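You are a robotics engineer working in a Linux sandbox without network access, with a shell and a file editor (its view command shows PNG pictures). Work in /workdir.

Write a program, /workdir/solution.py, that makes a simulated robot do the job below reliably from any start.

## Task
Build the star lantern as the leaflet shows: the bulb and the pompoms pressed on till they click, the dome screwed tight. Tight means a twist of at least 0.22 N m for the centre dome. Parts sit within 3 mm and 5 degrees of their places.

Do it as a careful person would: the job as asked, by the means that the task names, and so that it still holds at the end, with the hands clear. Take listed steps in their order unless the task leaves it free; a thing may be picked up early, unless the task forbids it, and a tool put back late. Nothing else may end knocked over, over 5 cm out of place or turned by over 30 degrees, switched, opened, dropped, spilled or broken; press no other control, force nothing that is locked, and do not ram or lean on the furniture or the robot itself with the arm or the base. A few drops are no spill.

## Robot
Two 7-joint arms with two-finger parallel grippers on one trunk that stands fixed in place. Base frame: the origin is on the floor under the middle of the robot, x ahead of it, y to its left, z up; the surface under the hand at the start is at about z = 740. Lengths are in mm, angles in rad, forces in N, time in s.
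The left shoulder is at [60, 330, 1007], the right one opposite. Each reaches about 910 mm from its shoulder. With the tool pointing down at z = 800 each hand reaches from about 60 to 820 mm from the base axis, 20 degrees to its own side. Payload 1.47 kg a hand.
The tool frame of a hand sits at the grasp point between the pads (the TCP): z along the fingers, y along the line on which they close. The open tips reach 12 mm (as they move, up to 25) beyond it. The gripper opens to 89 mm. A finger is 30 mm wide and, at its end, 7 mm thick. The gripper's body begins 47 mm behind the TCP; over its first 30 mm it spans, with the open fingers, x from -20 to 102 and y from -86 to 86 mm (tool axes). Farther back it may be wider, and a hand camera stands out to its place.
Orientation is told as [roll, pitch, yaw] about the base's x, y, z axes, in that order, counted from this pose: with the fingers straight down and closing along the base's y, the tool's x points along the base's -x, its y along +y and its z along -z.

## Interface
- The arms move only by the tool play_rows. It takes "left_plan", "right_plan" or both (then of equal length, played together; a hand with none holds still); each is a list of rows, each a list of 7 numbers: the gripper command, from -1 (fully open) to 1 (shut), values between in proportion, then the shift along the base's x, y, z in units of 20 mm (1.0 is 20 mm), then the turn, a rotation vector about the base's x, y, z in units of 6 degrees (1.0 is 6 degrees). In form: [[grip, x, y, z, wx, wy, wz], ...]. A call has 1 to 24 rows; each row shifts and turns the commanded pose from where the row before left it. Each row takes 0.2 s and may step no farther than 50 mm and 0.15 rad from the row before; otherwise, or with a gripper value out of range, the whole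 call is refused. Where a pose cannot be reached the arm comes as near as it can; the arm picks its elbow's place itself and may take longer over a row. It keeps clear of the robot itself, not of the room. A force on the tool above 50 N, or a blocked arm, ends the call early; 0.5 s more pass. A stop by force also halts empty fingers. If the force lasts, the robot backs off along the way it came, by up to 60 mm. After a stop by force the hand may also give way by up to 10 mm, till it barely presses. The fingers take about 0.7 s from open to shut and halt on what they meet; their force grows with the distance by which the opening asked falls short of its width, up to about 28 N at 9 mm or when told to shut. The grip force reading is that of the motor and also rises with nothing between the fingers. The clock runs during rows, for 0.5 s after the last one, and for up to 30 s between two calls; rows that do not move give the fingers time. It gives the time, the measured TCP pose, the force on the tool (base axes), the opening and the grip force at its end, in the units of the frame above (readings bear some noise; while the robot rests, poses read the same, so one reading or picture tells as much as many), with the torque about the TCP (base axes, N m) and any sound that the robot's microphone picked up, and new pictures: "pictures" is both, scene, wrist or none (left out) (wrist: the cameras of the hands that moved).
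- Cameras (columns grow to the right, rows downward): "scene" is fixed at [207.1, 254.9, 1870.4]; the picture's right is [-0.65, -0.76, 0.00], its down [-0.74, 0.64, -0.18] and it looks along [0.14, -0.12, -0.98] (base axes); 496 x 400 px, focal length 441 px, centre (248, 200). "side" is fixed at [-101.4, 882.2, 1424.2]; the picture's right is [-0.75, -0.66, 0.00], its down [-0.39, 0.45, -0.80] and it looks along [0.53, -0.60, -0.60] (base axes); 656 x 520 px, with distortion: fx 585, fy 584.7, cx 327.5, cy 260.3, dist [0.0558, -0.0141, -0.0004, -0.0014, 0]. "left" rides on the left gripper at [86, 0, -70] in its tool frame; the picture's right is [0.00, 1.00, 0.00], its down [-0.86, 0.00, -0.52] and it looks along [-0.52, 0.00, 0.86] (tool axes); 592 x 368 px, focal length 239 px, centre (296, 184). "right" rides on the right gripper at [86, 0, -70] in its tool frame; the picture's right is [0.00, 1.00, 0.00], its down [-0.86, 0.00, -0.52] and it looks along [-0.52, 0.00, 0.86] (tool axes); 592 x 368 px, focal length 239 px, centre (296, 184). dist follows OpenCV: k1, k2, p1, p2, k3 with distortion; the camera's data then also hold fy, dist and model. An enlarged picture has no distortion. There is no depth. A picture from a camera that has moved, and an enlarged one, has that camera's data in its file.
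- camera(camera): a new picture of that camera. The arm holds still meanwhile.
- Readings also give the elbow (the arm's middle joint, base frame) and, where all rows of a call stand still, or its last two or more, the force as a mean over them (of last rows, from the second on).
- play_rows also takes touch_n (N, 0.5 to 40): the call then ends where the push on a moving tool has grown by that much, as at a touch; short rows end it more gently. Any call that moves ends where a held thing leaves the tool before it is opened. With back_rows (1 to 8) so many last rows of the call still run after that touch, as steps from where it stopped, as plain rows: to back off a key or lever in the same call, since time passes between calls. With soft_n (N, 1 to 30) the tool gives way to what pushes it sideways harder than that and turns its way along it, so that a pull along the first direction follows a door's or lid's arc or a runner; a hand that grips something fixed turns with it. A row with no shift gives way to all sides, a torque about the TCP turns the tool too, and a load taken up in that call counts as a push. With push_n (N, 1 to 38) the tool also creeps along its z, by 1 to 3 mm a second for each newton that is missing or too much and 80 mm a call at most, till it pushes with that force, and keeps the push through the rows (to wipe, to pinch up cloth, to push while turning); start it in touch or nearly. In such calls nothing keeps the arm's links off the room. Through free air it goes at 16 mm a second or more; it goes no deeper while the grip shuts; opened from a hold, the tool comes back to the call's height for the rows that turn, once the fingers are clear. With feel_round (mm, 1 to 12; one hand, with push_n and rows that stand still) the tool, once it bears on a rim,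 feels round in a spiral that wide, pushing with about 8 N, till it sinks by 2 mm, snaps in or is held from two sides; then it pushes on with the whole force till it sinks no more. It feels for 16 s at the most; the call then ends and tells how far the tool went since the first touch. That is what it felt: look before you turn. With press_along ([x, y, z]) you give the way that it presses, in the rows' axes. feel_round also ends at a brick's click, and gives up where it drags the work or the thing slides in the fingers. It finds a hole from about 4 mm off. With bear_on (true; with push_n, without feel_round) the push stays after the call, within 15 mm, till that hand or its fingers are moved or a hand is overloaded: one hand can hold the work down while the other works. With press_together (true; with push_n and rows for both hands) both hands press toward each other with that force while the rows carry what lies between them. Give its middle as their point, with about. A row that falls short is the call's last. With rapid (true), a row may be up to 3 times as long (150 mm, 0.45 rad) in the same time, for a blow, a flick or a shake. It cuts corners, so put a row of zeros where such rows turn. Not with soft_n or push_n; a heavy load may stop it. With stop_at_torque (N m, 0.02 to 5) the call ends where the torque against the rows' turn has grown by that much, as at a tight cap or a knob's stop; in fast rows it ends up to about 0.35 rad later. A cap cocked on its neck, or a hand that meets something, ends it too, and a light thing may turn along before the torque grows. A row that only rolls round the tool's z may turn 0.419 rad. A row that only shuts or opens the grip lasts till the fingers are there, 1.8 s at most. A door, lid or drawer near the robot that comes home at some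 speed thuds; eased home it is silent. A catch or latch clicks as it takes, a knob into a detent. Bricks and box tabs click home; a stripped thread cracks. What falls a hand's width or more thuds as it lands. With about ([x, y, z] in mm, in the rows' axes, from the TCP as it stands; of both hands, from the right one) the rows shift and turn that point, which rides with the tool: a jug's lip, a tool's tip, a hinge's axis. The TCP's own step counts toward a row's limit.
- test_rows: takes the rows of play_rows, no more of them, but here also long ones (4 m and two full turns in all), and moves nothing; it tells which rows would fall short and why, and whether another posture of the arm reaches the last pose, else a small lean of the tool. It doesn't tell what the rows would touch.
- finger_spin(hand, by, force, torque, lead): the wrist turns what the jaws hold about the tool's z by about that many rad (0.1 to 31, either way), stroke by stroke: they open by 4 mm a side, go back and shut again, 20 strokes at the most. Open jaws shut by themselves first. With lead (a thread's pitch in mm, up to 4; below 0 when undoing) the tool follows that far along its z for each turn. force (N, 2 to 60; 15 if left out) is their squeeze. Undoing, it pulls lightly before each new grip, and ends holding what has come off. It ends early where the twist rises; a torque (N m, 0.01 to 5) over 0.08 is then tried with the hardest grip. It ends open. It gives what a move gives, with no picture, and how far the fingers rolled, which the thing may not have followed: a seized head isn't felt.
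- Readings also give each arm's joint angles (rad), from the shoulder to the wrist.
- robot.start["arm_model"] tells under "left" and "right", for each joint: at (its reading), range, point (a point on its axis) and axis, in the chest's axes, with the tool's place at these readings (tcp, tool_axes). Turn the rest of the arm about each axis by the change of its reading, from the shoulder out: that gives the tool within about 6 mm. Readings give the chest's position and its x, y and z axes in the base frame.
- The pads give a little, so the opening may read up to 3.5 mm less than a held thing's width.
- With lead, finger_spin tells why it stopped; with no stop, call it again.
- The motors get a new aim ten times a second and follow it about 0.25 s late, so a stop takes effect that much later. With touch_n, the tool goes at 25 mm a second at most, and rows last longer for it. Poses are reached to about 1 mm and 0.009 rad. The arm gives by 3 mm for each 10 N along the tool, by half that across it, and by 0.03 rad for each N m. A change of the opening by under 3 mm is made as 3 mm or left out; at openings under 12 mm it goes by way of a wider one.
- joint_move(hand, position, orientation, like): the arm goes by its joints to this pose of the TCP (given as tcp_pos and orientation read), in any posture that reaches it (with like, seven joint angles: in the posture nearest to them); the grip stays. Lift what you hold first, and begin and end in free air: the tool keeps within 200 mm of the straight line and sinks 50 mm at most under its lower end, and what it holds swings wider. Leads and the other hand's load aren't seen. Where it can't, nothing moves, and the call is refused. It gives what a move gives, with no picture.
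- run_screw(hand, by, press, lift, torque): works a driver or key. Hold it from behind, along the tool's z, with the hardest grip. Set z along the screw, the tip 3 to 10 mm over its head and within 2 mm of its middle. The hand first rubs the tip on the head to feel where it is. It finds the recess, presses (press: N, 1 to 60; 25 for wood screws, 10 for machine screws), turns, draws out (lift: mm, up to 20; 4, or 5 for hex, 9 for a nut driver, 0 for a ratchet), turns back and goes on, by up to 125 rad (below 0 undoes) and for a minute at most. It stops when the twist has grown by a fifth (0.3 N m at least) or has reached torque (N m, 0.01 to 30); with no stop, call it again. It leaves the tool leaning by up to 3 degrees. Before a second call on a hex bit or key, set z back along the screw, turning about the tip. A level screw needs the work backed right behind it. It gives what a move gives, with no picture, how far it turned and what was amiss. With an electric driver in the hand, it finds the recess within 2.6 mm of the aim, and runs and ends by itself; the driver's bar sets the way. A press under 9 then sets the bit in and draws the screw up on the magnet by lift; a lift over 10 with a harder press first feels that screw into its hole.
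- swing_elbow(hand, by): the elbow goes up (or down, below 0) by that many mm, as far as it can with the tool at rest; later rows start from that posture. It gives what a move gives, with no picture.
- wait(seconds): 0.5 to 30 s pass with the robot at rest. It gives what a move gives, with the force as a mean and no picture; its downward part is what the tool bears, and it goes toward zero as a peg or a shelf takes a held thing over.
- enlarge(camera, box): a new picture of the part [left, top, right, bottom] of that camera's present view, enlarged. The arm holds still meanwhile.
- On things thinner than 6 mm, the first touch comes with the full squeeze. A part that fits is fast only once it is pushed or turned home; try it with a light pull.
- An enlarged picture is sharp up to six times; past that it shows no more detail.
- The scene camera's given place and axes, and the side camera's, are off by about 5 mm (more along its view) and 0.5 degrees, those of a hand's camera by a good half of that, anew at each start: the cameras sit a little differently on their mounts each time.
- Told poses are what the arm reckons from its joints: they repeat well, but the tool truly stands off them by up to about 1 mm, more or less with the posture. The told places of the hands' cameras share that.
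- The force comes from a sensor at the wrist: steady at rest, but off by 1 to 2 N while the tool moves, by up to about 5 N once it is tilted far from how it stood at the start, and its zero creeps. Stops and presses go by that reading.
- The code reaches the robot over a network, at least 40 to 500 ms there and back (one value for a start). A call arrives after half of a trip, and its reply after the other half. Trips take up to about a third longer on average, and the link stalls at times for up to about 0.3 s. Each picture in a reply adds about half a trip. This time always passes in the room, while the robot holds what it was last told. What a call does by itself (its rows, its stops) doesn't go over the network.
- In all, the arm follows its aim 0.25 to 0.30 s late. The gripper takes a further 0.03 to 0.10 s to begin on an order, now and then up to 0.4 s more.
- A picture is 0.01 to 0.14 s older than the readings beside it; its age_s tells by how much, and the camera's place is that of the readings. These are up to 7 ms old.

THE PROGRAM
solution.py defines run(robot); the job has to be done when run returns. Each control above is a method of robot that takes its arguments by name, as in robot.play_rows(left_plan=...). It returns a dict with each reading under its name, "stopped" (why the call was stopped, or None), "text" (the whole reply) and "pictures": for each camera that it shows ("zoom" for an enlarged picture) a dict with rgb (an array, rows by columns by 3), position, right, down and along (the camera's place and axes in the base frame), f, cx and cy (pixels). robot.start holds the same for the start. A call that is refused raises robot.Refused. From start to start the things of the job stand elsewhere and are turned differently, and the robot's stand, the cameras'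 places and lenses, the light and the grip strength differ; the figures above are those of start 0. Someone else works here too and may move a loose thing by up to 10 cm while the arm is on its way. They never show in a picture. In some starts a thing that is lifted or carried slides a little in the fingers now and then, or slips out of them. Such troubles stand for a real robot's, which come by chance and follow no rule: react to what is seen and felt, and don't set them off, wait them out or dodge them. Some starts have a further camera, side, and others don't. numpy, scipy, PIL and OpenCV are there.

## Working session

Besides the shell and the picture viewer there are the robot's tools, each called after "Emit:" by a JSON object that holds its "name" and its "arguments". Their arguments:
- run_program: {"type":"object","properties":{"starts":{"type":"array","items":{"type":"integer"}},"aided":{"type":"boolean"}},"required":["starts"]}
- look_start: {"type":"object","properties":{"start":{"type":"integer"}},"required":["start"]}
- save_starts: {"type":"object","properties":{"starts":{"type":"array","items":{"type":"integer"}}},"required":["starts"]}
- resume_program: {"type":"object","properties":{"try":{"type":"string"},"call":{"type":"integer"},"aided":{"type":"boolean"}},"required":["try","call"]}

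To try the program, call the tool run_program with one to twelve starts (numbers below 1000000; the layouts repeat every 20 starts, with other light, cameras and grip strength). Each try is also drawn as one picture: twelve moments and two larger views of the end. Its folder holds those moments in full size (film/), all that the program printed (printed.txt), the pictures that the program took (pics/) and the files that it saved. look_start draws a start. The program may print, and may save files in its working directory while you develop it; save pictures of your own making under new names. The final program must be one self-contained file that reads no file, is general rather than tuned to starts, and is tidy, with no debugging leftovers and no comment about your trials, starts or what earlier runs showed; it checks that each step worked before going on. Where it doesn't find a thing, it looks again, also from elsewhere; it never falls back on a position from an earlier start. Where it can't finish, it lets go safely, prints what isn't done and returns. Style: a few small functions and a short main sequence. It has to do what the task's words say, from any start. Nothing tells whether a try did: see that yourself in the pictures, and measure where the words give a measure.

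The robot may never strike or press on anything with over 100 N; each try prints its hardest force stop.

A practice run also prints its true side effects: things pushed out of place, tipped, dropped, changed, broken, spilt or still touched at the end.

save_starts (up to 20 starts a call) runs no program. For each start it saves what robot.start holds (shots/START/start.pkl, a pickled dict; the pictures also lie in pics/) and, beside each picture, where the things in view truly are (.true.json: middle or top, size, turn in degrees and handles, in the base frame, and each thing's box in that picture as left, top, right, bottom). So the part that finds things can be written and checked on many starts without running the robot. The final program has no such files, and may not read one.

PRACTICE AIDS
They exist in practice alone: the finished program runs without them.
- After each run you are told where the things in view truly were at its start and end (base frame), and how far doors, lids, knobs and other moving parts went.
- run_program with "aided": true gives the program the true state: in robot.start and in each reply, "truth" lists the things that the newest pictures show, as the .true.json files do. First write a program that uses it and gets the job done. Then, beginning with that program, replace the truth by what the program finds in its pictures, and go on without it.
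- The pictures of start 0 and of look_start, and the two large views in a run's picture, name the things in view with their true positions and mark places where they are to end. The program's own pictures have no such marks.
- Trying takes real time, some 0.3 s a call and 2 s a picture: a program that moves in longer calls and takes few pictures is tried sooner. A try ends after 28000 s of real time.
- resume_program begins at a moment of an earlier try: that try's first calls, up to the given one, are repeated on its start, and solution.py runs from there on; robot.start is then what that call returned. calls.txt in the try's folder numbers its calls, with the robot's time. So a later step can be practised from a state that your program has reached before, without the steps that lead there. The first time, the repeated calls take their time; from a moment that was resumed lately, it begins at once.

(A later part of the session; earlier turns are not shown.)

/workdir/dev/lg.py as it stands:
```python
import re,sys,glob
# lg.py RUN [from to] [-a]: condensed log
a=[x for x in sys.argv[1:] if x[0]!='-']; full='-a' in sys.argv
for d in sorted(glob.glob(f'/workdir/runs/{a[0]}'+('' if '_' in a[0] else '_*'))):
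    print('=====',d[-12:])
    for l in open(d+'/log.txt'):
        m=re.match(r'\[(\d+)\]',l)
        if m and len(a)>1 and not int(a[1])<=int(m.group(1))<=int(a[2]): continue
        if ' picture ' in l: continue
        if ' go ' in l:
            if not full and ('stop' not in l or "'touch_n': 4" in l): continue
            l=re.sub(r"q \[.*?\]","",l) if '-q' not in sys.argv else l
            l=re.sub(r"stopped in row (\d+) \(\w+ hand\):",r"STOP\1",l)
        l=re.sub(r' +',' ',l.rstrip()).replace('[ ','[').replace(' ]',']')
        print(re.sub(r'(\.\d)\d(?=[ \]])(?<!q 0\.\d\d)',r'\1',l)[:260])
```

```bash
cd /workdir && python3 dev/sm.py 018
```

```text
===== s/018_start1

[19] bulb L p.82 h.84 h.84 f.52 f.74 low1.1 F14 snap F24 f.70 f.75 c.84/0.2
[35] star L p.79 h.83(1,1,0,0) h.84(1,1,0,0) f.61 f.74 low9.4 f.64 f.77 c.81/0.3
[51] star L p.79 h.80(1,1,0,0) h.81(1,1,-1,0) f.66 f.77 low9.2 f.69 f.76 c.78/0.3
[66] star L p.80 h.85(2,1,0,0) h.85(2,1,0,0) f.74 f.78 low9.3 f.74 f.77 c.83/1.0
[81] star L p.78 h.86(0,1,0,0) h.86(0,1,0,0) f.66 f.73 low9.6 f.67 f.71 c.81/1.0
[96] star L p.80 h.83(0,1,0,0) h.83(0,1,0,0) f.65 f.74 low9.6 f.71 f.74 c.85/0.6
[112] halo L p.90 [117]!! the halo disc is not in the fingers
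[131] halo L p.84 h.86(1,-1,0,0) h.87(1,-1,0,0) f.73 f.77 low-0.1 f.71 f.75 c.87/0.4
[147] dome L p.86 h.75(0,-1,0,0) h.76(0,-1,0,0) f.70 f.72 low6.1 f.64 f.65 c.79/0.9
[182] ring L p.80 h.80(0,0,0,1) h.81(0,0,0,1) f.66 f.75 low-0.7 f.71 f.74 c.83/0.9
[197] ring R p.72 h.74(-1,0,0,0) h.76(-1,0,0,0) f.62 f.65 low-1.5 f.62 f.66 c.75/1.1
[213] ring L p.79 h.78(1,0,0,0) h.83(0,1,-1,0) f.70 f.74 low-0.0 f.71 f.74 c.74/0.7
[230] ring L p.78 h.82(1,-1,0,1) h.86(1,-1,-1,1) f.59 f.70 low0.3 f.64 f.69 c.80/0.8
[246] ring R p.71 h.76(1,-1,0,0) h.69(1,0,0,0) f.66 f.68 low0.2 f.68 f.69 c.73/1.0
[263] pomp R p.87 h.93(0,-1,0,0) h.92(0,-2,-4,0) f.62 f.64 low1.7 snap F14 f.67 f.70 c.73/0.3
[278] pomp R p.87 h.88(0,2,0,0) h.89(-1,2,2,0) f.64 f.69 low1.2 snap F14 f.66 f.69 c.74/0.5
[293] pomp L p.93 h.92(0,1,0,0) h.92(0,1,0,0) f.58 f.61 FEEL low1.2 snap F14 f.60 f.65 c.86/0.8
[313] pomp R> p.91 h.89(-1,0,0,0) h.87(-2,0,7,0) low-0.5
[326] pomp L p.91 h.88(1,-1,0,0) h.88(0,-1,5,0) f.68 f.72 low2.0 snap F14 f.66 f.68 c.85/0.6
[344] pomp R> p.91 h.90(-1,1,0,0) h.91(-1,1,2,0) low-0.6
[357] pomp L p.88 h.88(0,-1,0,0) h.89(0,-1,-4,0) f.66 f.68 low1.9 snap F14 f.70 f.73 c.86/0.4
[380] END cpu 66 sim 839.4
===== /018_start10

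[19] bulb L p.86 h.86 h.87(1,-1,0,0) f.71 f.74 low0.5 F14 snap F24 f.73 f.74 c.82/0.3
[35] star L p.77 h.83(-1,1,0,0) h.83(-1,1,0,0) f.71 f.74 low9.3 f.73 f.75 c.84/0.5
[51] star L p.79 h.80(0,1,0,0) h.82(0,1,-1,0) f.73 f.77 low8.5 f.69 f.69 c.77/1.0
[66] star L p.79 h.84(-1,1,0,0) h.84(-1,1,0,0) f.74 f.76 low9.9 f.71 f.73 c.79/0.7
[81] star L p.78 h.87(-1,1,0,0) h.87(0,1,1,0) f.68 f.71 low10.3 f.67 f.70 c.83/0.9
[96] star L p.80 h.85 h.86(0,1,1,-1) f.71 f.73 low9.2 f.72 f.74 c.85/0.8
[112] halo L p.89 h.83(1,0,0,0) h.86(1,0,-1,0) f.74 f.75 low0.3 f.72 f.72 c.88/0.6
[127] dome L p.80 h.79(1,-1,0,0) h.79(1,-1,0,0) f.68 f.69 low6.1 f.41 f.71 f.73 c.69/0.3
[164] ring L p.80 h.77(1,0,0,0) h.82(0,0,-1,0) f.68 f.74 low0.3 f.70 f.74 c.83/0.9
[179] ring R p.71 h.79 h.82(0,0,-1,0) f.75 f.78 low-0.2 f.72 f.77 c.79/1.0
[195] ring L p.77 h.80(3,2,0,1) h.85(3,1,-1,1) f.69 f.72 low-0.6 f.70 f.72 c.78/1.1
[210] ring R p.73 h.77(1,0,0,1) h.85(1,0,-1,0) f.69 f.73 low0.5 f.68 f.72 c.75/1.2
[226] ring L p.82 h.82(1,0,0,0) h.85(1,0,-1,0) f.70 f.74 low0.5 f.71 f.75 c.81/0.9
[243] pomp R p.92 h.90 h.91(0,0,4,0) f.54 f.59 low2.3 snap F14 f.59 f.64 c.81/1.2
[260] pomp R p.93 h.90(2,0,0,0) h.90(2,-1,-1,0) f.64 f.69 low2.0 snap F14 f.70 f.72 c.93/0.1
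[275] pomp R p.94 h.91 h.90(0,0,2,0) f.67 f.70 low1.5 snap F14 f.68 f.79 c.88/0.2
[291] pomp R> p.94 h.91 h.92(0,0,3,0) low0.5
[303] pomp L p.88 h.90(1,-1,0,0) h.92(0,0,4,0) f.66 f.67 low2.2 snap F14 f.60 f.66 c.86/1.0
[321] pomp R> p.91 h.93(0,-2,0,0) h.93(0,-2,0,0) low0.8
[333] pomp L p.90 h.90 h.90(0,0,-2,0) f.69 f.77 snap FEEL low1.2 f.69 f.75 c.84/0.4
[353] END cpu 48 sim 752.7
===== /018_start13

[19] bulb L p.84 h.82(0,1,0,0) h.83(1,0,0,0) f.69 f.74 low0.3 F14 snap F24 f.70 f.73 c.80/0.2
[35] star L p.80 h.84(0,1,0,0) h.84(-1,1,0,0) f.72 f.73 low8.5 f.75 f.77 c.77/0.4
[51] star L p.80 h.83(-4,-1,0,0) h.84(-3,-1,-1,0) f.74 f.75 low9.7 f.74 f.75 c.75/0.8
[66] star L p.79 h.82(-1,1,0,0) h.83(-1,1,0,0) f.70 f.73 low8.5 f.74 f.74 c.76/0.2
[81] star L p.75 h.83 h.83 f.69 f.71 low9.3 f.68 f.70 c.78/0.9
[96] star L p.74 h.80(-1,0,0,0) h.79(-1,0,0,0) f.64 f.70 low8.5 f.70 f.72 c.76/0.4
[112] halo L p.88 h.87(2,-2,0,0) h.87(2,-2,0,0) f.69 f.72 low-0.1 f.68 f.70 c.87/0.3
[127] dome L p.81 h.74(-1,-3,0,0) h.75(-1,-3,-1,0) f.72 f.73 low6.1 f.66 f.67 c.70/0.8
[162] ring L p.67 h.74(-1,0,0,0) h.83(-1,-1,1,0) f.65 f.69 low0.8 f.69 f.72 c.78/0.9
[177] ring R p.77 h.83(0,-3,0,0) h.84(0,-2,0,0) f.71 f.73 low0.7 f.73 f.74 c.82/1.1
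[193] ring L p.75 h.75(1,0,0,0) h.80(0,-1,-1,0) f.67 f.73 low-0.6 f.68 f.72 c.72/1.0
[210] ring L p.72 h.82(2,-1,0,1) h.83(2,-1,0,1) f.64 f.69 FEEL low-0.5 f.65 f.67 c.76/1.1
[227] ring R p.74 h.78(0,-2,0,0) h.76(0,-2,0,1) f.69 f.74 low0.4 f.69 f.72 c.80/1.0
[245] pomp R p.87 h.94(2,-1,0,0) h.91(1,-1,6,0) f.61 f.70 low2.3 snap F14 f.68 f.76 c.84/0.3
[260] pomp R p.89 h.93(0,-2,0,0) h.93(1,-3,-7,0) f.70 f.77 low2.3 snap F14 f.75 f.80 c.82/0.4
[275] pomp L p.90 h.91(1,1,0,0) h.90(2,0,-4,0) f.51 f.59 low1.3 snap F14 f.60 f.65 c.77/0.8
[293] pomp R p.93 h.93(-1,0,0,0) h.91(0,-1,-3,0) f.71 f.75 FEEL low1.4 snap F14 f.67 f.70 c.92/1.0
[311] pomp R> p.93 h.88 h.89(0,-1,4,0) low0.5
[322] pomp L p.86 h.90(1,-1,0,0) h.91(2,-1,-7,0) f.68 f.71 low2.0 snap F14 f.63 f.69 c.81/0.7
[342] END cpu 50 sim 708.4
===== /018_start15

[28] bulb L p.73 h.79 h.81 f.62 f.67 FEEL low1.0 F14 F24 snap F28 f.56 f.68 c.68/0.3
[51] star L p.66 h.77(-7,0,0,-1) h.78(-6,-1,-1,0) f.54 f.66 low9.1 f.45 f.67 c.72/0.5
[67] star L p.72 h.77(-1,1,0,0) h.76(-2,2,0,0) f.66 f.68 low10.1 f.51 f.65 c.66/1.1
[82] star L p.70 h.76(-1,-1,0,0) h.77(-1,-1,0,0) f.52 f.67 low10.3 f.53 f.68 c.69/0.4
[97] star L p.68 h.75(-1,0,0,-1) h.75(-1,0,0,-1) f.50 f.67 low9.4 f.55 f.68 c.72/1.1
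[112] star L p.70 h.73(-1,0,0,0) h.72(-1,1,1,0) f.57 f.66 low8.7 f.58 f.69 c.70/0.8
[128] halo L p.86 h.83(-1,-1,0,0) h.86(-1,-1,1,0) f.59 f.68 low-0.8 f.60 f.66 c.83/1.1
[143] dome L p.73 h.71(1,2,0,0) h.74(2,1,0,0) f.59 f.61 low4.8 f.56 f.60 c.55/0.9
[178] ring R p.79 h.84(-1,-1,0,0) h.84(-1,-3,0,0) f.67 f.75 low-1.0 f.70 f.76 c.82/0.9
[194] ring L p.71 h.49(-26,1,0,13) h.68(-28,6,2,12) f.60 f.65 low-3.2 h.53(-26,2,0,13) h.70(-27,5,2,12) f.62 f.67 low-2.7 f.59 f.66 c.69/1.5
[217] ring L p.71 h.73(1,2,0,1) h.73(1,2,0,1) f.54 f.61 low-1.8 f.57 f.60 c.75/0.5
[233] ring R p.79 h.81(1,0,0,1) h.82(1,0,0,1) f.66 f.74 low0.2 f.70 f.74 c.79/0.8
[249] ring L p.73 h.75(-1,-2,0,0) h.74(-1,0,0,0) f.54 f.65 low-0.2 f.56 f.61 c.71/1.6
[266] pomp R p.91 h.91 h.90(-1,0,3,0) f.57 f.58 low2.1 snap F14 f.60 f.60 c.82/0.9
[282] pomp R p.90 h.92(1,0,0,0) h.93(2,-1,-4,0) f.57 f.60 low1.5 snap F14 f.62 f.63 c.83/0.6
[297] pomp R p.90 h.91(1,-1,0,0) h.90(2,-2,-6,0) f.69 f.69 low1.4 snap F14 f.65 f.72 c.87/0.3
[313] pomp L p.87 h.91(-1,1,0,0) h.90(0,1,-2,0) f.45 f.50 low0.5 snap F14 f.54 f.54 c.68/0.6
[330] pomp R> p.93 h.87(-1,0,0,0) h.87(-1,0,5,0) low0.3
[343] pomp L p.81 h.90 h.90(0,0,-2,0) f.59 f.60 snap FEEL low-0.1 f.62 f.62 c.67/0.6
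[364] END cpu 69 sim 789.6
===== /018_start19

[19] bulb L p.80 h.82(-1,-1,0,0) h.83(-1,-1,0,0) f.55 f.71 low0.6 F14 F24 snap F28 f.65 f.71 c.72/0.3
[41] star L p.76 h.77(1,0,0,0) h.80(1,0,-1,0) f.67 f.71 low10.7 f.62 f.73 c.78/0.6
[58] star L p.76 h.77(-1,1,0,0) h.78(-1,1,-1,0) f.68 f.74 low10.0 f.69 f.72 c.73/0.4
[73] star L p.79 h.81(-1,1,0,0) h.81(-1,1,0,0) f.72 f.75 low8.9 f.70 f.75 c.74/0.7
[88] star L p.75 h.83 h.83(0,1,0,0) f.66 f.72 low10.5 f.69 f.69 c.77/0.9
[103] star L p.71 h.80(0,1,0,0) h.80(0,1,0,0) f.66 f.70 low10.1 f.71 f.71 c.75/0.4
[119] halo L p.89 h.86(-2,1,0,0) h.87(-2,1,0,0) f.70 f.71 low-0.3 f.69 f.70 c.85/0.3
[134] dome L p.76 h.75(1,-1,0,0) h.75(1,-1,0,0) f.67 f.69 low6.1 f.65 f.65 c.65/0.7
[170] ring L p.76 h.78(-1,0,0,-1) h.71(-1,2,0,0) f.63 f.69 low0.3 f.67 f.70 c.75/1.2
[185] ring L p.75 h.74(1,0,0,0) h.76(0,1,-1,0) f.65 f.70 FEEL low-0.7 f.70 f.71 c.75/1.0
[201] ring R p.72 h.81(-1,1,0,0) h.83(-1,0,0,0) f.73 f.74 low-1.0 f.72 f.73 c.79/1.0
[218] ring L p.77 h.80(0,-1,0,0) h.76(0,1,0,0) f.64 f.69 low0.2 f.63 f.67 c.74/1.2
[233] ring L p.77 h.74(1,-1,0,0) h.75(1,0,0,0) f.64 f.68 low-0.1 f.64 f.67 c.76/1.2
[247] pomp R p.91 h.91 h.90(-1,1,9,0) f.59 f.63 low2.3 snap F14 f.64 f.66 c.84/0.9
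[263] pomp L p.90 h.90(0,1,0,0) h.89(0,1,-3,0) f.54 f.54 FEEL low1.0 snap F14 f.58 f.59 c.70/0.7
[281] pomp R p.90 h.90(-1,0,0,0) h.88(-2,1,10,0) f.66 f.69 low1.7 snap F14 f.67 f.71 c.89/0.3
[297] pomp L p.88 h.87(1,0,0,0) h.78(1,-1,16,0) f.69 f.70 low0.9 snap F14 f.66 f.68 c.84/0.2
[314] pomp R> p.92 h.91(0,-1,0,0) h.91 low1.0
[326] pomp L p.87 h.88 h.88(0,0,-1,0) f.66 f.70 low1.0 snap F14 f.65 f.68 c.72/0.3
[346] END cpu 48 sim 865.0
===== s/018_start2

[19] bulb L p.78 h.79(1,0,0,0) h.80(0,1,1,0) f.60 f.63 FEEL low1.5 snap F14 f.61 f.64 c.68/0.2
[35] star L p.65 h.76(-1,1,0,-1) h.77(-1,1,-1,0) f.52 f.61 low9.5 f.55 f.62 c.65/0.6
[51] star L p.68 h.74(-1,-1,0,0) h.75(-2,0,0,0) f.61 f.65 low9.7 f.56 f.63 c.61/0.5
[66] star L p.68 h.73(-1,0,0,0) h.74(-1,0,0,0) f.61 f.66 low9.0 f.61 f.67 c.63/1.2
[81] star L p.64 h.74(-2,0,0,-1) h.75(-2,0,0,-1) f.51 f.56 low9.0 f.58 f.61 c.68/0.8
[96] star L p.65 h.71(-1,0,0,0) h.71(-1,0,0,0) f.57 f.60 low9.0 f.59 f.63 c.64/0.7
[112] halo L p.79 h.51(0,3,0,0) h.81(-1,5,0,0) f.55 f.60 low-0.3 f.59 f.62 c.79/0.4
[127] dome L p.75 h.70(1,2,0,0) h.76(2,0,0,0) f.59 f.60 low4.7 f.53 f.53 c.63/0.6
[162] ring L p.65 h.76(-1,1,0,0) h.77(-1,1,0,-1) f.55 f.60 low0.1 f.57 f.61 c.72/0.6
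[177] ring L p.69 h.68 h.70(0,3,0,0) f.56 f.60 low0.3 f.56 f.60 c.67/0.7
[192] ring L p.62 h.54(0,3,0,-1) h.71(-1,6,0,0) f.57 f.63 low-2.3 f.57 f.59 c.69/1.5
[207] ring L p.67 h.64 h.65 f.57 f.59 FEEL low-1.6 f.54 f.57 c.69/1.1
[224] ring L p.69 h.67(1,1,0,-1) h.68(0,2,-1,-1) f.55 f.58 low-1.6 f.56 f.57 c.70/0.8
[239] pomp L p.90 h.84(0,-1,0,0) h.86(0,-1,3,0) f.41 f.43 f.44 low1.1 snap F14 f.51 f.51 c.58/0.8
[256] pomp R p.93 h.91(1,0,0,0) h.91(1,0,4,0) f.59 f.59 low1.5 snap F14 f.59 f.64 c.82/0.9
[272] pomp L p.82 h.84(0,1,0,0) h.84(0,1,-2,0) f.61 f.61 snap low-0.2 f.58 f.58 c.80/0.7
[288] pomp R p.92 h.91(-1,1,0,0) h.89(0,0,-1,0) f.68 f.70 low1.1 snap F14 f.67 f.68 c.85/0.4
[304] pomp L p.82 h.87 h.81(0,-1,10,0) f.60 f.65 low0.5 snap F14 f.62 f.65 c.74/0.5
[323] END cpu 48 sim 727.7
===== s/018_start3

[19] bulb L p.82 h.85(0,-1,0,0) h.84(0,-1,0,0) f.66 f.71 low2.2 F14 snap F24 f.70 f.72 c.81/0.4
[35] star L p.79 h.82(-1,-1,0,0) h.82(-1,-1,-1,0) f.68 f.73 low10.3 f.65 f.70 c.80/0.5
[51] star L p.79 h.80(0,-1,0,0) h.80(0,-1,0,0) f.66 f.73 low9.4 f.63 f.69 c.71/0.4
[66] star L p.78 h.82(-1,-1,0,0) h.82(-1,-1,0,0) f.73 f.76 low9.2 f.66 f.73 c.76/0.3
[81] star L p.75 h.82(-2,0,0,0) h.82(-2,0,0,0) f.65 f.72 low8.8 f.66 f.71 c.80/0.8
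[96] star L p.75 h.80(-2,0,0,0) h.82(-1,0,1,0) f.65 f.72 low10.2 f.71 f.72 c.77/0.8
[112] halo L p.91 h.81(-1,1,0,0) h.86(-1,0,1,0) f.69 f.71 low-0.3 f.66 f.70 c.87/1.2
[127] dome L p.78 h.78(1,-1,0,0) h.79(1,-1,0,0) f.62 f.63 low6.8 f.65 f.68 c.70/0.6
[163] ring L p.79 h.80(0,-1,0,0) h.77 f.66 f.68 low0.6 f.67 f.69 c.81/0.7
[178] ring L p.74 h.78(-1,0,0,1) h.76(-1,2,0,0) f.63 f.70 low0.9 f.69 f.72 c.75/1.0
[193] ring L p.79 h.80(0,1,0,0) h.82 f.70 f.71 low-1.2 f.66 f.68 c.75/1.5
[208] ring L p.77 h.78 h.79 f.67 f.68 FEEL low1.9 f.68 f.67 c.70/0.9
[224] ring L p.81 h.80(0,1,0,0) h.80(0,2,0,-1) f.69 f.71 low0.2 f.68 f.69 c.79/1.0
[239] pomp L p.89 h.91(-1,-1,0,0) h.88(1,-2,-6,0) f.59 f.66 low1.5 snap F14 f.71 f.73 c.86/0.6
[255] pomp R p.92 h.90(-1,0,0,0) h.89(-1,0,7,0) f.56 f.57 low1.5 snap F14 f.58 f.62 c.76/1.0
[272] pomp L p.88 h.89(-2,-1,0,0) h.87(0,-2,-5,0) f.62 f.69 low1.1 snap F14 f.58 f.70 c.85/0.5
[289] pomp L p.93 h.90(-2,-1,0,0) h.88(-1,-2,-4,0) f.63 f.73 low1.5 snap F14 f.70 f.78 c.77/0.3
[305] pomp R p.90 h.87(0,-1,0,0) h.86(-1,0,7,0) f.67 f.69 low1.5 snap F14 f.62 f.69 c.80/0.3
[325] END cpu 50 sim 682.9
===== s/018_start4

[19] bulb L p.83 h.80 h.81 f.66 f.68 low1.0 F14 F24 snap F28 f.68 f.70 c.73/0.3
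[40] star L p.74 h.80(-1,0,0,-1) h.81(-1,0,-1,-1) f.63 f.68 low8.8 f.69 f.70 c.74/0.7
[56] star L p.74 h.75(0,1,0,-1) h.79(0,1,-1,0) f.67 f.71 low8.6 f.66 f.67 c.72/0.5
[71] star L p.73 h.78(-1,1,0,0) h.78(-1,0,-1,0) f.68 f.70 low10.0 f.70 f.71 c.74/1.1
[86] star L p.74 h.80(0,0,0,-1) h.79(0,0,-1,-1) f.61 f.63 low9.3 f.64 f.64 c.76/0.6
[101] star L p.73 h.60(-1,2,0,1) h.76(-1,3,6,-2) f.62 f.65 low9.4 f.65 f.66 c.74/0.6
[117] halo L p.86 h.87(1,0,0,0) h.87(1,0,0,0) f.65 f.69 low0.3 f.66 f.67 c.85/0.7
[132] dome L p.77 h.74(0,-1,0,0) h.72(0,-1,0,0) f.65 f.66 low6.2 f.59 f.60 c.70/1.0
[168] ring L p.74 h.71(-1,-1,0,0) h.71(0,-1,0,0) f.68 f.69 low-0.7 f.69 f.69 c.74/0.7
[183] ring L p.70 h.74(-1,0,0,0) h.74(-1,0,0,0) f.70 f.71 low0.2 f.70 f.70 c.74/0.9
[198] ring L p.72 h.77(0,1,0,0) h.80(0,1,-1,0) f.58 f.67 low-1.2 f.57 f.64 c.73/1.6
[213] ring L p.72 h.71(0,-1,0,0) h.75(0,0,-1,0) f.69 f.72 low1.1 f.67 f.71 c.78/0.9
[228] ring R p.75 [234]!! the ring arc is not in the fingers
[251] ring R p.76 h.83(-1,0,0,0) h.83(-1,0,0,0) f.67 f.70 low-0.1 f.67 f.72 c.83/0.8
[267] pomp R p.86 h.94(0,-2,0,0) h.93(0,-3,0,0) f.56 f.72 low2.5 snap F14 f.56 f.71 c.78/0.4
[282] pomp L p.86 h.89(1,-1,0,0) h.91(0,0,3,0) f.54 f.54 low1.9 snap F14 f.58 f.63 c.65/0.6
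[300] pomp R p.94 h.90(1,-2,0,0) h.90(1,-2,2,0) f.50 f.68 low2.2 snap F14 f.60 f.69 c.84/0.4
[316] pomp L p.84 h.88(0,-1,0,0) h.87(-1,0,4,0) f.69 f.71 low1.6 snap F14 f.65 f.70 c.86/0.1
[333] pomp L p.93 h.71(-3,-1,0,0) h.87(0,-4,-3,0) f.66 f.66 low2.2 F14 F24 snap F28 f.33 f.15 [357]!! the frame is not where it was [402]!! the frame or a pompom was not found [438]!! the frame or a pompom was not found [474]!! the frame or a pompom was not found [510]!! the frame or a pompom was not found
[512] END cpu 188 sim 1389.1
===== s/018_start5

[19] bulb L p.86 h.86(-1,1,0,0) h.87(-1,0,0,0) f.69 f.74 low0.7 F14 F24 snap F28 f.69 f.73 c.78/0.3
[40] star L p.79 h.86(-1,0,0,0) h.86(-1,0,0,0) f.69 f.71 low9.7 f.73 f.74 c.82/0.7
[56] star L p.78 h.80(-1,1,0,0) h.81(-1,1,-1,0) f.73 f.76 low8.5 f.69 f.71 c.77/0.5
[71] star L p.79 h.80(-1,1,0,0) h.84(-1,1,-2,0) f.71 f.76 low9.4 f.69 f.74 c.77/1.0
[86] star L p.79 [91]!! the star point is not in the fingers [129]!! the frame or a star point was not found [165]!! the frame or a star point was not found [202]!! the frame or a star point was not found [238]!! the frame or a star point was not found
[240] END cpu 195 sim 729.8
===== s/018_start6

[19] bulb L p.85 h.81 h.82(-1,0,0,0) f.67 f.69 low2.0 F14 F24 F28 snap F35 f.70 f.72 c.78/0.3
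[41] star L p.76 [46]!! the fingers met something on their way to the star point
[59] star L p.71 h.80(1,0,0,0) h.80(1,0,0,0) f.66 f.70 low9.7 f.65 f.69 c.78/0.5
[75] star L p.77 h.80(1,1,0,0) h.80(1,1,0,0) f.66 f.73 low8.9 f.63 f.68 c.73/0.8
[90] star L p.75 h.81(-1,-2,0,0) h.84(-2,-1,1,-1) f.66 f.75 low10.0 f.64 f.72 c.74/0.7
[105] star L p.74 h.79(-2,1,0,-1) h.79(-2,0,0,-1) f.61 f.69 low8.8 f.64 f.70 c.78/0.8
[120] star L p.73 h.79(-1,-1,0,0) h.80(-1,-1,1,0) f.63 f.68 low9.4 f.71 f.72 c.75/0.8
[136] halo L p.86 h.87 h.88 f.67 f.70 low0.2 f.68 f.70 c.87/0.3
[151] dome L p.79 h.74(1,0,0,0) h.75(1,0,0,0) f.69 f.70 low6.5 f.66 f.67 c.72/1.0
[186] ring L p.75 h.80(0,-1,0,0) h.80(0,-1,0,0) f.66 f.67 low0.2 f.67 f.68 c.78/0.8
[201] ring L p.73 h.74(0,1,0,0) h.76(0,0,-1,0) f.68 f.70 low-1.3 f.71 f.72 c.74/0.8
[216] ring L p.73 h.73(2,0,0,2) h.74(2,1,-1,2) f.64 f.69 low-1.0 f.65 f.67 c.74/1.5
[231] ring L p.75 h.72(1,0,0,1) h.77(1,-1,-1,1) f.66 f.68 low-0.5 f.62 f.64 c.79/1.1
[245] ring R p.71 h.79(0,0,0,1) h.79(0,0,0,1) f.63 f.65 low-0.8 f.63 f.66 c.78/1.0
[261] pomp R p.87 h.84(1,0,0,0) h.87(1,0,1,0) f.59 f.61 low2.2 snap F14 f.66 f.70 c.84/0.6
[276] pomp L p.87 h.88 h.91(0,0,1,0) f.55 f.56 low1.7 snap F14 f.63 f.63 c.72/0.7
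[293] pomp R p.93 h.86(1,-1,0,0) h.84(2,-2,-6,0) f.60 f.68 low1.1 snap F14 f.58 f.65 c.78/0.3
[309] pomp L p.87 h.87(-1,1,0,0) h.87(0,1,-2,0) f.65 f.69 low0.6 snap F14 f.63 f.67 c.87/0.4
[326] pomp L p.91 h.93(0,-1,0,0) h.93(0,-1,-3,0) f.67 f.70 low1.5 snap F14 f.74 f.74 c.80/0.3
[346] END cpu 65 sim 761.6
===== s/018_start7

[19] bulb L p.82 h.81(0,-1,0,0) h.81(-1,0,0,0) f.61 f.66 FEEL low1.7 snap F14 f.65 f.67 c.76/0.5
[35] star L p.67 h.79(-1,1,0,-1) h.80(-1,1,-1,0) f.61 f.63 low10.0 f.60 f.63 c.68/0.6
[51] star L p.71 h.76(-1,1,0,0) h.77(-1,0,0,0) f.63 f.65 low10.6 f.58 f.61 c.65/0.4
[66] star L p.66 h.74(1,0,0,0) h.76(1,0,-1,0) f.66 f.67 low9.4 f.64 f.67 c.69/1.1
[81] star L p.68 h.76(-1,0,0,0) h.77(-1,0,0,0) f.58 f.61 low8.9 f.61 f.61 c.71/0.4
[96] star L p.67 h.77(0,-1,0,0) h.75 f.59 f.61 low10.0 f.61 f.64 c.69/1.3
[112] halo L p.82 h.85(1,-1,0,0) h.86(1,-1,0,0) f.64 f.65 low0.0 f.60 f.62 c.80/0.9
[127] dome L p.72 h.73(1,-1,0,0) h.75(1,-1,0,0) f.61 f.62 low5.7 [156]!! the dome did not come tight [196]!! the frame or a dome was not found [232]!! the frame or a dome was not found
[234] END cpu 96 sim 628.9
===== s/018_start9

[19] bulb L p.86 h.83(-1,1,0,0) h.83(-1,1,0,0) f.53 f.63 low0.1 F14 snap F24 f.56 f.63 c.79/0.2
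[73] star L p.72 h.78(-2,1,0,-1) h.80(-2,0,-1,0) f.56 f.68 low9.2 f.53 f.63 c.69/0.7
[88] star L p.70 h.76(-1,2,0,-1) h.79(-1,2,-1,0) f.49 f.64 low8.9 f.49 f.61 c.67/0.3
[103] star L p.68 h.81(1,2,0,0) h.80(1,1,-1,0) f.58 f.66 low9.0 f.61 f.65 c.67/0.9
[118] star L p.70 h.80 h.80(0,0,-1,0) f.58 f.63 low9.4 f.58 f.62 c.72/1.1
[133] star L p.69 h.78(0,1,0,0) h.78(0,1,0,0) f.54 f.60 low8.6 f.58 f.65 c.67/0.8
[149] halo L p.81 h.83(1,1,0,0) h.84(1,1,0,0) f.58 f.64 low-0.7 f.59 f.64 c.81/0.3
[164] dome L p.74 h.73(-1,1,0,0) h.75(-1,1,0,0) f.57 f.61 low4.8 f.57 f.58 c.72/1.0
[200] ring L p.70 h.71(0,2,0,0) h.80(0,0,-1,0) f.54 f.66 low0.1 f.63 f.67 c.77/0.9
[215] ring L p.72 h.74 h.71(0,2,0,0) f.63 f.64 low-0.1 f.62 f.64 c.74/1.0
[230] ring L p.70 h.79(1,0,0,0) h.79(1,0,0,0) f.57 f.59 low-0.1 f.55 f.61 c.74/1.0
[245] ring L p.68 h.75(1,0,0,0) h.76 f.59 f.67 low-0.0 f.62 f.66 c.74/1.1
[259] ring L p.72 h.75(2,0,0,0) h.77(1,2,-1,-1) f.55 f.62 low0.2 f.55 f.60 c.73/1.1
[273] pomp L p.87 h.91 h.93(0,1,0,0) f.61 f.62 low1.3 snap F14 f.66 f.68 c.75/0.5
[289] pomp L p.89 h.86(1,-1,0,0) h.85(0,0,5,0) f.65 f.68 low2.4 snap F14 f.61 f.68 c.72/0.6
[305] pomp R p.90 h.89(-1,0,0,0) h.88(-1,0,-3,0) f.46 f.53 low1.7 snap F14 f.50 f.54 c.73/0.8
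[322] pomp L p.90 h.88(0,2,0,0) h.83(2,0,-4,0) f.56 f.57 low0.6 snap F14 f.55 f.60 c.59/0.8
[339] pomp R p.92 h.89(-1,-1,0,0) h.88(-2,-1,4,0) f.63 f.65 low1.5 snap F14 f.62 f.69 c.79/0.1
[357] END cpu 115 sim 917.9
```

```bash
cd /workdir && python3 dev/lg.py 018_start7 127 160 -a; python3 dev/lg.py 018_start4 333 372 -a; python3 dev/lg.py 018_start4 228 251 -a;  python3 dev/lg.py 018_start5 86 105 -a
```

```text
===== s/018_start7
[127] fit track_frame frame [414.5 227.4 0.3] q 0.60
[127] fit track_frame frame [414.4 227.6 0.3] q 0.62
[127] fit check halo disc [0.1 0.4 0.7 0.1 -0.2 -0.] q 0.80
[127] PLAN dome left [536.9 492.7 767.4] -> seat [0. 0. 69.2] t 275.2
[128] go l at [537.1 493.4 870.5] wr 251 err [0.1 0.6 0.5 -0.2 0.2 -0.3] F [-0.3, 0.1, -0.2] Tz 0.0 w 71.6
[129] fit pick dome [537.0 490. 744. 0.] q 0.72 TRUE None
[130] go l at [537.3 489.7 830.] wr 252 err [0.2 -0.3 0. 0. -0.4 0.2] F [-0.1, 0.2, -0.5] Tz 0.0 w 71.6
[131] go l {'touch_n': 6} at [536.9 489.1 780.3] wr 252 err [-0.1 -0.9 -0.7 0.2 0.2 0.1] F [-0.3, 0.3, -0.4] Tz 0.0 w 71.6
[133] go l at [536.8 489.3 865.4] wr 251 err [-0.2 0. -0.1 -0. -0. 0.] F [-0.4, 0.4, -0.8] Tz 0.0 w 47.5
[134] go l at [414.1 227.6 865.4] wr 286 err [-0.3 0.1 -0.1 -0.1 0.1 -0.2] F [-0.5, 0.3, -0.6] Tz 0.0 w 47.5
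[135] fit see_hold dome [1.2 -0.0 -0.5 -0. 0. 0.] q 0.73 TRUE None
[135] fit see_hold dome [1.2 -0.0 -0.5 -0. 0.3 0.] q 0.75 TRUE None
[136] fit track_frame frame [413.6 227.6 -0.1] q 0.61
[136] fit track_frame frame [413.6 227.7 -0.1] q 0.62
[137] go l at [414.1 226.1 862.9] wr 286 err [0.4 -0.2 -0.5 -0.1 -0.4 0.1] F [-0.3, 0.1, -0.7] Tz 0.0 w 47.5
[138] go l {'touch_n': 4} at [414.2 226.1 828.] wr 286 err [0.5 -0.2 4.7 0.2 0.1 0.1] F [-0.4, 0.4, 0.3] Tz 0.0 w 47.5 STOP20 the force on the tool changed by as much as was asked; the commanded pose now lies on the row's lin
[138] lowered to 5.7
[141] go l at [413.6 227.6 827.9] wr 330 err [-0.0 0.0 -0.1 0.0 0.2 -0.2] F [-0.3, 0.2, -0.4] Tz 0.0 w 65.6
[144] play {'push_n': 6, 'stop_at_torque': 0.07} 33 [414.7 227.3 825.8] 65.4 [-1.6, 1.2, 6.2] [-0.02, 0.09, 0.0]
[148] go l at [413.3 226.8 823.3] wr 330 err [-1.4 -0.5 -2.5 -0. -0.1 -0.3] F [-0.4, 0.4, -0.5] Tz 0.0 w 65.1
[150] play {'push_n': 6, 'stop_at_torque': 0.07} 33 [415.1 227.1 821.5] 213.0 [-1.5, 0.2, 0.0] [0.02, -0.14, 0.0] stopped in row 17 (left hand): the torque grew by the amount asked; the commanded pose is now the measured one
[151] play {'push_n': 15} 6 [417.4 226.3 821.6] 212.9 [-0.6, -0.3, 14.1] [0.08, 0.05, 0.0]
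[152] play {'push_n': 15, 'stop_at_torque': 0.32} 22 [417.3 226.2 821.5] 201.7 [-0.4, 0.2, 14.0] [0.1, 0.08, 0.0]
[153] play {'push_n': 22} 6 [417.2 226.2 821.4] 201.7 [2.0, -1.7, 19.5] [0.1, 0.03, 0.0]
[154] play {'push_n': 22, 'stop_at_torque': 0.32} 22 [417.2 226.2 821.2] 190.3 [0.6, -1.2, 21.9] [-0.1, 0.03, 0.0]
[155] play {'push_n': 30} 6 [416.7 226.3 815.9] 190.3 [1.8, -0.8, 28.1] [-0.07, -0.1, 0.0]
[156] play {'push_n': 30, 'stop_at_torque': 0.32} 22 [415.2 226.7 808.5] 179.3 [-1.0, -1.2, 30.5] [-0.25, -0.07, 0.2]
[156] SETBACK the dome did not come tight
[157] go l {'touch_n': 4} at [415.6 226.7 808.5] wr 179 err [0.4 0. 45.4 -0.0 -0.0 -0.] F [-0.6, 0.5, 0.8] Tz -0.0 w 46.7 STOP2 the force on the tool changed by as much as was asked; the commanded pose now lies on the row's line
[159] go l at [415.5 227.1 870.] wr 179 err [-0.5 0.5 0. 0. 0. 0.] F [-0.3, 0.2, -0.2] Tz 0.0 w 55.1
[160] go l at [360.7 199.4 1099.9] wr 24 err [0.7 -0.6 -0.1 0. -0.1 0.1] F [-0.6, 0.1, -0.4] Tz 0.0 w 55.1
===== s/018_start4
[333] fit track_frame frame [481.4 186.5 -8.8] q 0.65
[333] fit track_frame frame [481.4 186.5 -8.9] q 0.70
[333] fit check pompom [-0.1 0.0 -0.0 0.0 0.0 -0.] q 0.86
[333] PLAN pompom left [356.4 -226.4 756.1] -> seat [125.1 0. 33.3] t 780.7
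[334] go l at [356.5 -225.8 869.] wr 227 err [0.0 0.6 -1. 0.4 0.0 0.1] F [0.2, -0.4, 0.1] Tz -0.0 w 44.4
[335] fit pick pompom [355.3 -225.5 744. -0.] q 0.93 TRUE [0.7 0.2 0.1]
[336] go l at [355.3 -225. 830.4] wr 227 err [-0.0 0.5 0.4 -0.0 -0.1 0.1] F [0.2, 0.6, -0.3] Tz -0.0 w 44.4
[337] go l {'touch_n': 6} at [355.1 -225.5 772.4] wr 227 err [-0.2 0.0 0.7 -0.0 -0.1 0.1] F [0.2, -0.2, 0.2] Tz -0.0 w 44.4
[339] go l at [355. -225.2 823.4] wr 227 err [0.1 0.1 -0.3 0. -0. 0.] F [0.5, 0.4, 0.1] Tz -0.0 w 24.8
[340] go l at [605.6 166.3 823.4] wr 23 err [0.4 -0.5 -0.3 0.2 -0.3 -0.1] F [0.5, -0.3, -0.1] Tz -0.0 w 24.8
[341] go l {'touch_n': 6} at [604.7 166.9 807.5] wr 23 err [-0.4 0.0 -0.2 -0.1 0.1 -0.0] F [0.3, -0.2, 0.3] Tz -0.0 w 24.8
[342] fit see_hold pompom [-3.0 -0.2 -0.8 -0. 0. -0.] q 0.71 TRUE [3.7 0.4 -4.2]
[342] fit see_hold pompom [-0.0 -0.0 -4.5 0. -3.1 0.] q 0.87 TRUE [0.7 0.2 -0.6]
[343] fit track_frame frame [482.2 185.5 -8.9] q 0.66
[343] fit track_frame frame [482.2 185.5 -8.9] q 0.66
[344] go l at [606. 166.4 805.6] wr 23 err [-0.2 0.1 0.1 0.2 0.1 -0.1] F [0.1, 0.4, 0.3] Tz -0.0 w 24.8
[345] go l {'touch_n': 4} at [606.8 166.5 786.6] wr 23 err [0.5 0.2 6.0 -0.0 -0.2 -0.0] F [0.1, -0.1, 0.5] Tz -0.0 w 24.8 STOP12 the force on the tool changed by as much as was asked; the commanded pose now lies on the row's lin
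[345] lowered to 2.2
[346] go l {'touch_n': 14} at [606.8 166.6 786.6] wr 23 err [7.6 -2.1 23. -0. 0. 0.] F [0.2, 0.5, 1.2] Tz -0.0 w 24.8 STOP11 the force on the tool changed by as much as was asked; the commanded pose now lies on the row's lin
[347] go l {'touch_n': 24} at [606.1 166.2 786.6] wr 23 err [6.9 -2.5 23. 0.1 -0.3 -0.0] F [-0.9, 0.0, 1.6] Tz -0.0 w 24.8 STOP17 the force on the tool changed by as much as was asked; the commanded pose now lies on the row's lin
[349] go l at [607. 167. 814.7] wr 23 err [0.2 0.5 -0.6 0.2 0.2 0.0] F [0.3, 0.1, 0.4] Tz -0.0 w 45.2
[351] HEARD snap
[352] go l {'touch_n': 28} at [605.3 167.5 809.5] wr 23 err [6.1 -1.2 25.1 -0.7 -1.2 0.0] F [-5.7, 0.8, 34.6] Tz 0.0 w 0.0
[353] go l at [605.8 167. 809.6] wr 23 err [-1. 0.5 -5.7 0.3 -0.0 0.0] F [-3.4, -0.1, 26.9] Tz -0.0 w 0.0
[355] go l at [599.6 168.6 853.6] wr 23 err [-6.4 1.3 -16.4 0.5 1.1 0.0] F [0.5, -0.2, 0.1] Tz -0.0 w 45.6
[356] fit track_frame frame [483.9 176.7 -11.1] q 0.33
[357] fit track_frame frame [620.6 244.4 13.8] q 0.15
[357] SETBACK the frame is not where it was
[359] go l at [599.6 168.4 870.] wr 23 err [0. -0.2 0. -0. -0. -0.0] F [0.5, -0.1, 0.2] Tz -0.0 w 53.2
[362] go l at [328.7 519.9 1021.2] wr 180 err [-1.3 -0.1 1.2 0.1 -0.1 0.2] F [0.2, 0.0, 0.3] Tz -0.0 w 53.6
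[363] parked left [-0.297, -0.534, -0.257, 2.363, -0.134, 1.297, 0.134]
[365] go l at [358.4 201.1 1100.] wr 23 err [-1.6 1.1 0. 0.1 -0.1 -0.1] F [0.3, 0.5, 0.1] Tz -0.0 w 53.6
[367] fit survey frame [483.6 177.8 -13.] q 0.60
[369] go l at [331.6 519.9 1018.7] wr 180 err [1.6 -0.1 -1.3 0.2 0.0 -0.0] F [0.5, 0.3, 0.1] Tz -0.0 w 88.8
[369] parked left [-0.314, -0.52, -0.239, 2.363, -0.126, 1.288, 0.124]
[371] go r at [359.5 -130. 1100.2] wr 326 err [-0.5 0. 0.2 -0.1 0.1 0.] F [1.1, -0.5, 0.6] Tz -0.0 w 52.4
===== s/018_start4
[228] fit track_frame frame [481.9 184.8 -9.3] q 0.67
[228] fit track_frame frame [482.1 184.8 -9.3] q 0.71
[228] fit check ring arc [0.6 0.2 0.6 0.7 -0.0 -0.1] q 0.78
[228] PLAN ring arc right [364.4 -98.4 752.3] -> seat [-36. -110.8 13.3] t 529.2
[229] go l at [329.5 520.7 1019.2] wr 180 err [-0.5 0.7 -0.8 -0.2 -0.0 0.2] F [0.3, 0.4, 0.2] Tz -0.0 w 40.0
[229] parked left [-0.635, -0.506, 0.016, 2.363, 0.01, 1.285, -0.007]
[230] go r at [372.3 -97.8 869.9] wr 51 err [0.0 0.9 -0.1 0.1 0.1 0.0] F [0.4, -0.5, 0.7] Tz -0.0 w 39.6
[231] fit pick ring arc [356.0 -97.2 744. -2.4] q 0.75 TRUE [0.4 1. 0.3]
[232] go r at [372. -97.7 830.2] wr 51 err [0.1 0.2 0.2 -0.3 -0.1 0.2] F [0.4, -0.5, 0.6] Tz -0.0 w 39.6
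[233] go r {'touch_n': 6} at [371.8 -98.1 772.6] wr 51 err [-0.0 -0.1 0.5 0.1 0.1 -0.2] F [0.3, -0.5, 0.7] Tz -0.0 w 39.6
[234] SETBACK the ring arc is not in the fingers
[236] go r at [371.7 -97.9 870.8] wr 51 err [0. 0.2 0.8 -0. -0.0 -0.] F [0.5, -0.6, 0.7] Tz -0.0 w 0.0
[237] go r at [330.2 -520.2 1019.] wr 180 err [0.2 -0.2 -1. 0.0 -0.0 -0.1] F [0.5, -0.5, 0.6] Tz -0.0 w 0.0
[237] parked right [-0.466, -0.51, -0.122, 2.363, -0.059, 1.285, 0.059]
[239] go l at [359.6 198.9 1100.6] wr 24 err [-0.4 -1.1 0.6 0.3 -0.2 0.] F [-0.2, 0.0, 0.0] Tz -0.0 w 48.0
[241] fit survey frame [482.8 186.5 -9.3] q 0.60
[243] go l at [330.3 520. 1020.3] wr 180 err [0.3 0. 0.3 0.4 0.0 -0.1] F [-0.2, 0.1, 0.5] Tz -0.0 w 88.8
[243] parked left [-0.644, -0.508, 0.03, 2.363, 0.009, 1.285, -0.009]
[245] go r at [360.3 -128. 1100.] wr 327 err [0.3 2. 0. 0. -0.0 0.5] F [1.0, -0.5, 0.5] Tz -0.0 w 0.0
[249] go r at [330.2 -520. 1019.2] wr 180 err [0.2 0. -0.8 0.0 0.0 0.0] F [-0.3, -0.4, 0.3] Tz -0.0 w 88.8
[249] parked right [-0.468, -0.51, -0.119, 2.363, -0.061, 1.286, 0.059]
[250] go l at [359.9 529.6 1099.6] wr 326 err [-0.1 -0.4 -0.4 0.2 0.1 -0.1] F [0.0, 0.2, 0.1] Tz -0.0 w 88.8
[251] SURVEY po0.95@356,-226 po0.93@473,-231 po0.93@589,-236 po0.93@531,-234 po0.92@415,-229 ri0.82@418,-138
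[251] PLAN ring arc right [418.1 -137.9 752.3] -> seat [-36. -110.8 13.3] t 594.7
===== s/018_start5
[86] fit track_frame frame [513.7 166.7 1.0] q 0.69
[86] fit track_frame frame [513.8 166.7 1.1] q 0.74
[86] fit check star point [-1.0 0.1 0.0 0.5 0.1 -0.1] q 0.77
[86] PLAN star point left [404.5 489.9 757.5] -> seat [23.3 -71.8 18.5] t 172.2
[87] go l at [405.2 489.8 869.9] wr 58 err [0.5 -0.0 -0.1 0.3 -0.1 -0.0] F [-0.5, -0.1, 0.0] Tz 0.0 w 84.0
[88] fit pick star point [370.2 492.7 744. -7.4] q 0.79 TRUE [0.2 -0.6 0.5]
[89] go l at [404.7 488.4 843.2] wr 58 err [0.2 0.0 0.0 -0.1 -0.0 0.2] F [-0.4, 0.1, -0.1] Tz 0.0 w 84.0
[90] go l {'touch_n': 6} at [406.5 488.3 773.7] wr 58 err [2.0 -0.0 2.2 -0.1 -0.1 -0.3] F [-1.0, -1.4, 5.3] Tz -0.0 w 84.7
[91] SETBACK the star point is not in the fingers
[92] go l at [404.7 488. 870.2] wr 58 err [-0.4 -0.1 0.2 -0.0 -0.1 -0.1] F [-0.5, -0.4, -0.2] Tz 0.0 w 0.0
[93] go l at [359.7 199.6 1100.3] wr 24 err [-0.3 -0.4 0.3 -0.2 -0. 0.2] F [-0.4, -0.3, 0.0] Tz 0.0 w 0.0
[95] fit survey frame [513.2 169.0 0.9] q 0.72
[97] go l at [329.8 521.6 1019.2] wr 180 err [-0.2 1.6 -0.8 -0.1 -0.2 0.2] F [-0.6, -0.3, 0.0] Tz 0.0 w 88.8
[97] parked left [-1.14, -0.56, 0.417, 2.358, 0.23, 1.311, -0.223]
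[99] go r at [359.6 -129.1 1100.2] wr 326 err [-0.4 0.9 0.2 -0. 0.2 0.1] F [-0.2, 0.1, -0.2] Tz 0.0 w 88.8
[102] go r at [329.2 -521.1 1019.2] wr 180 err [-0.8 -1.1 -0.8 0.0 0.2 -0.1] F [0.1, 0.1, 0.0] Tz 0.0 w 88.8
[102] parked right [0.07, -0.607, -0.541, 2.351, -0.309, 1.342, 0.3]
[103] go l at [360.4 528.8 1100.5] wr 326 err [0.4 -1.2 0.5 -0. -0.2 -0.4] F [-0.6, 0.0, 0.1] Tz 0.0 w 88.8
```

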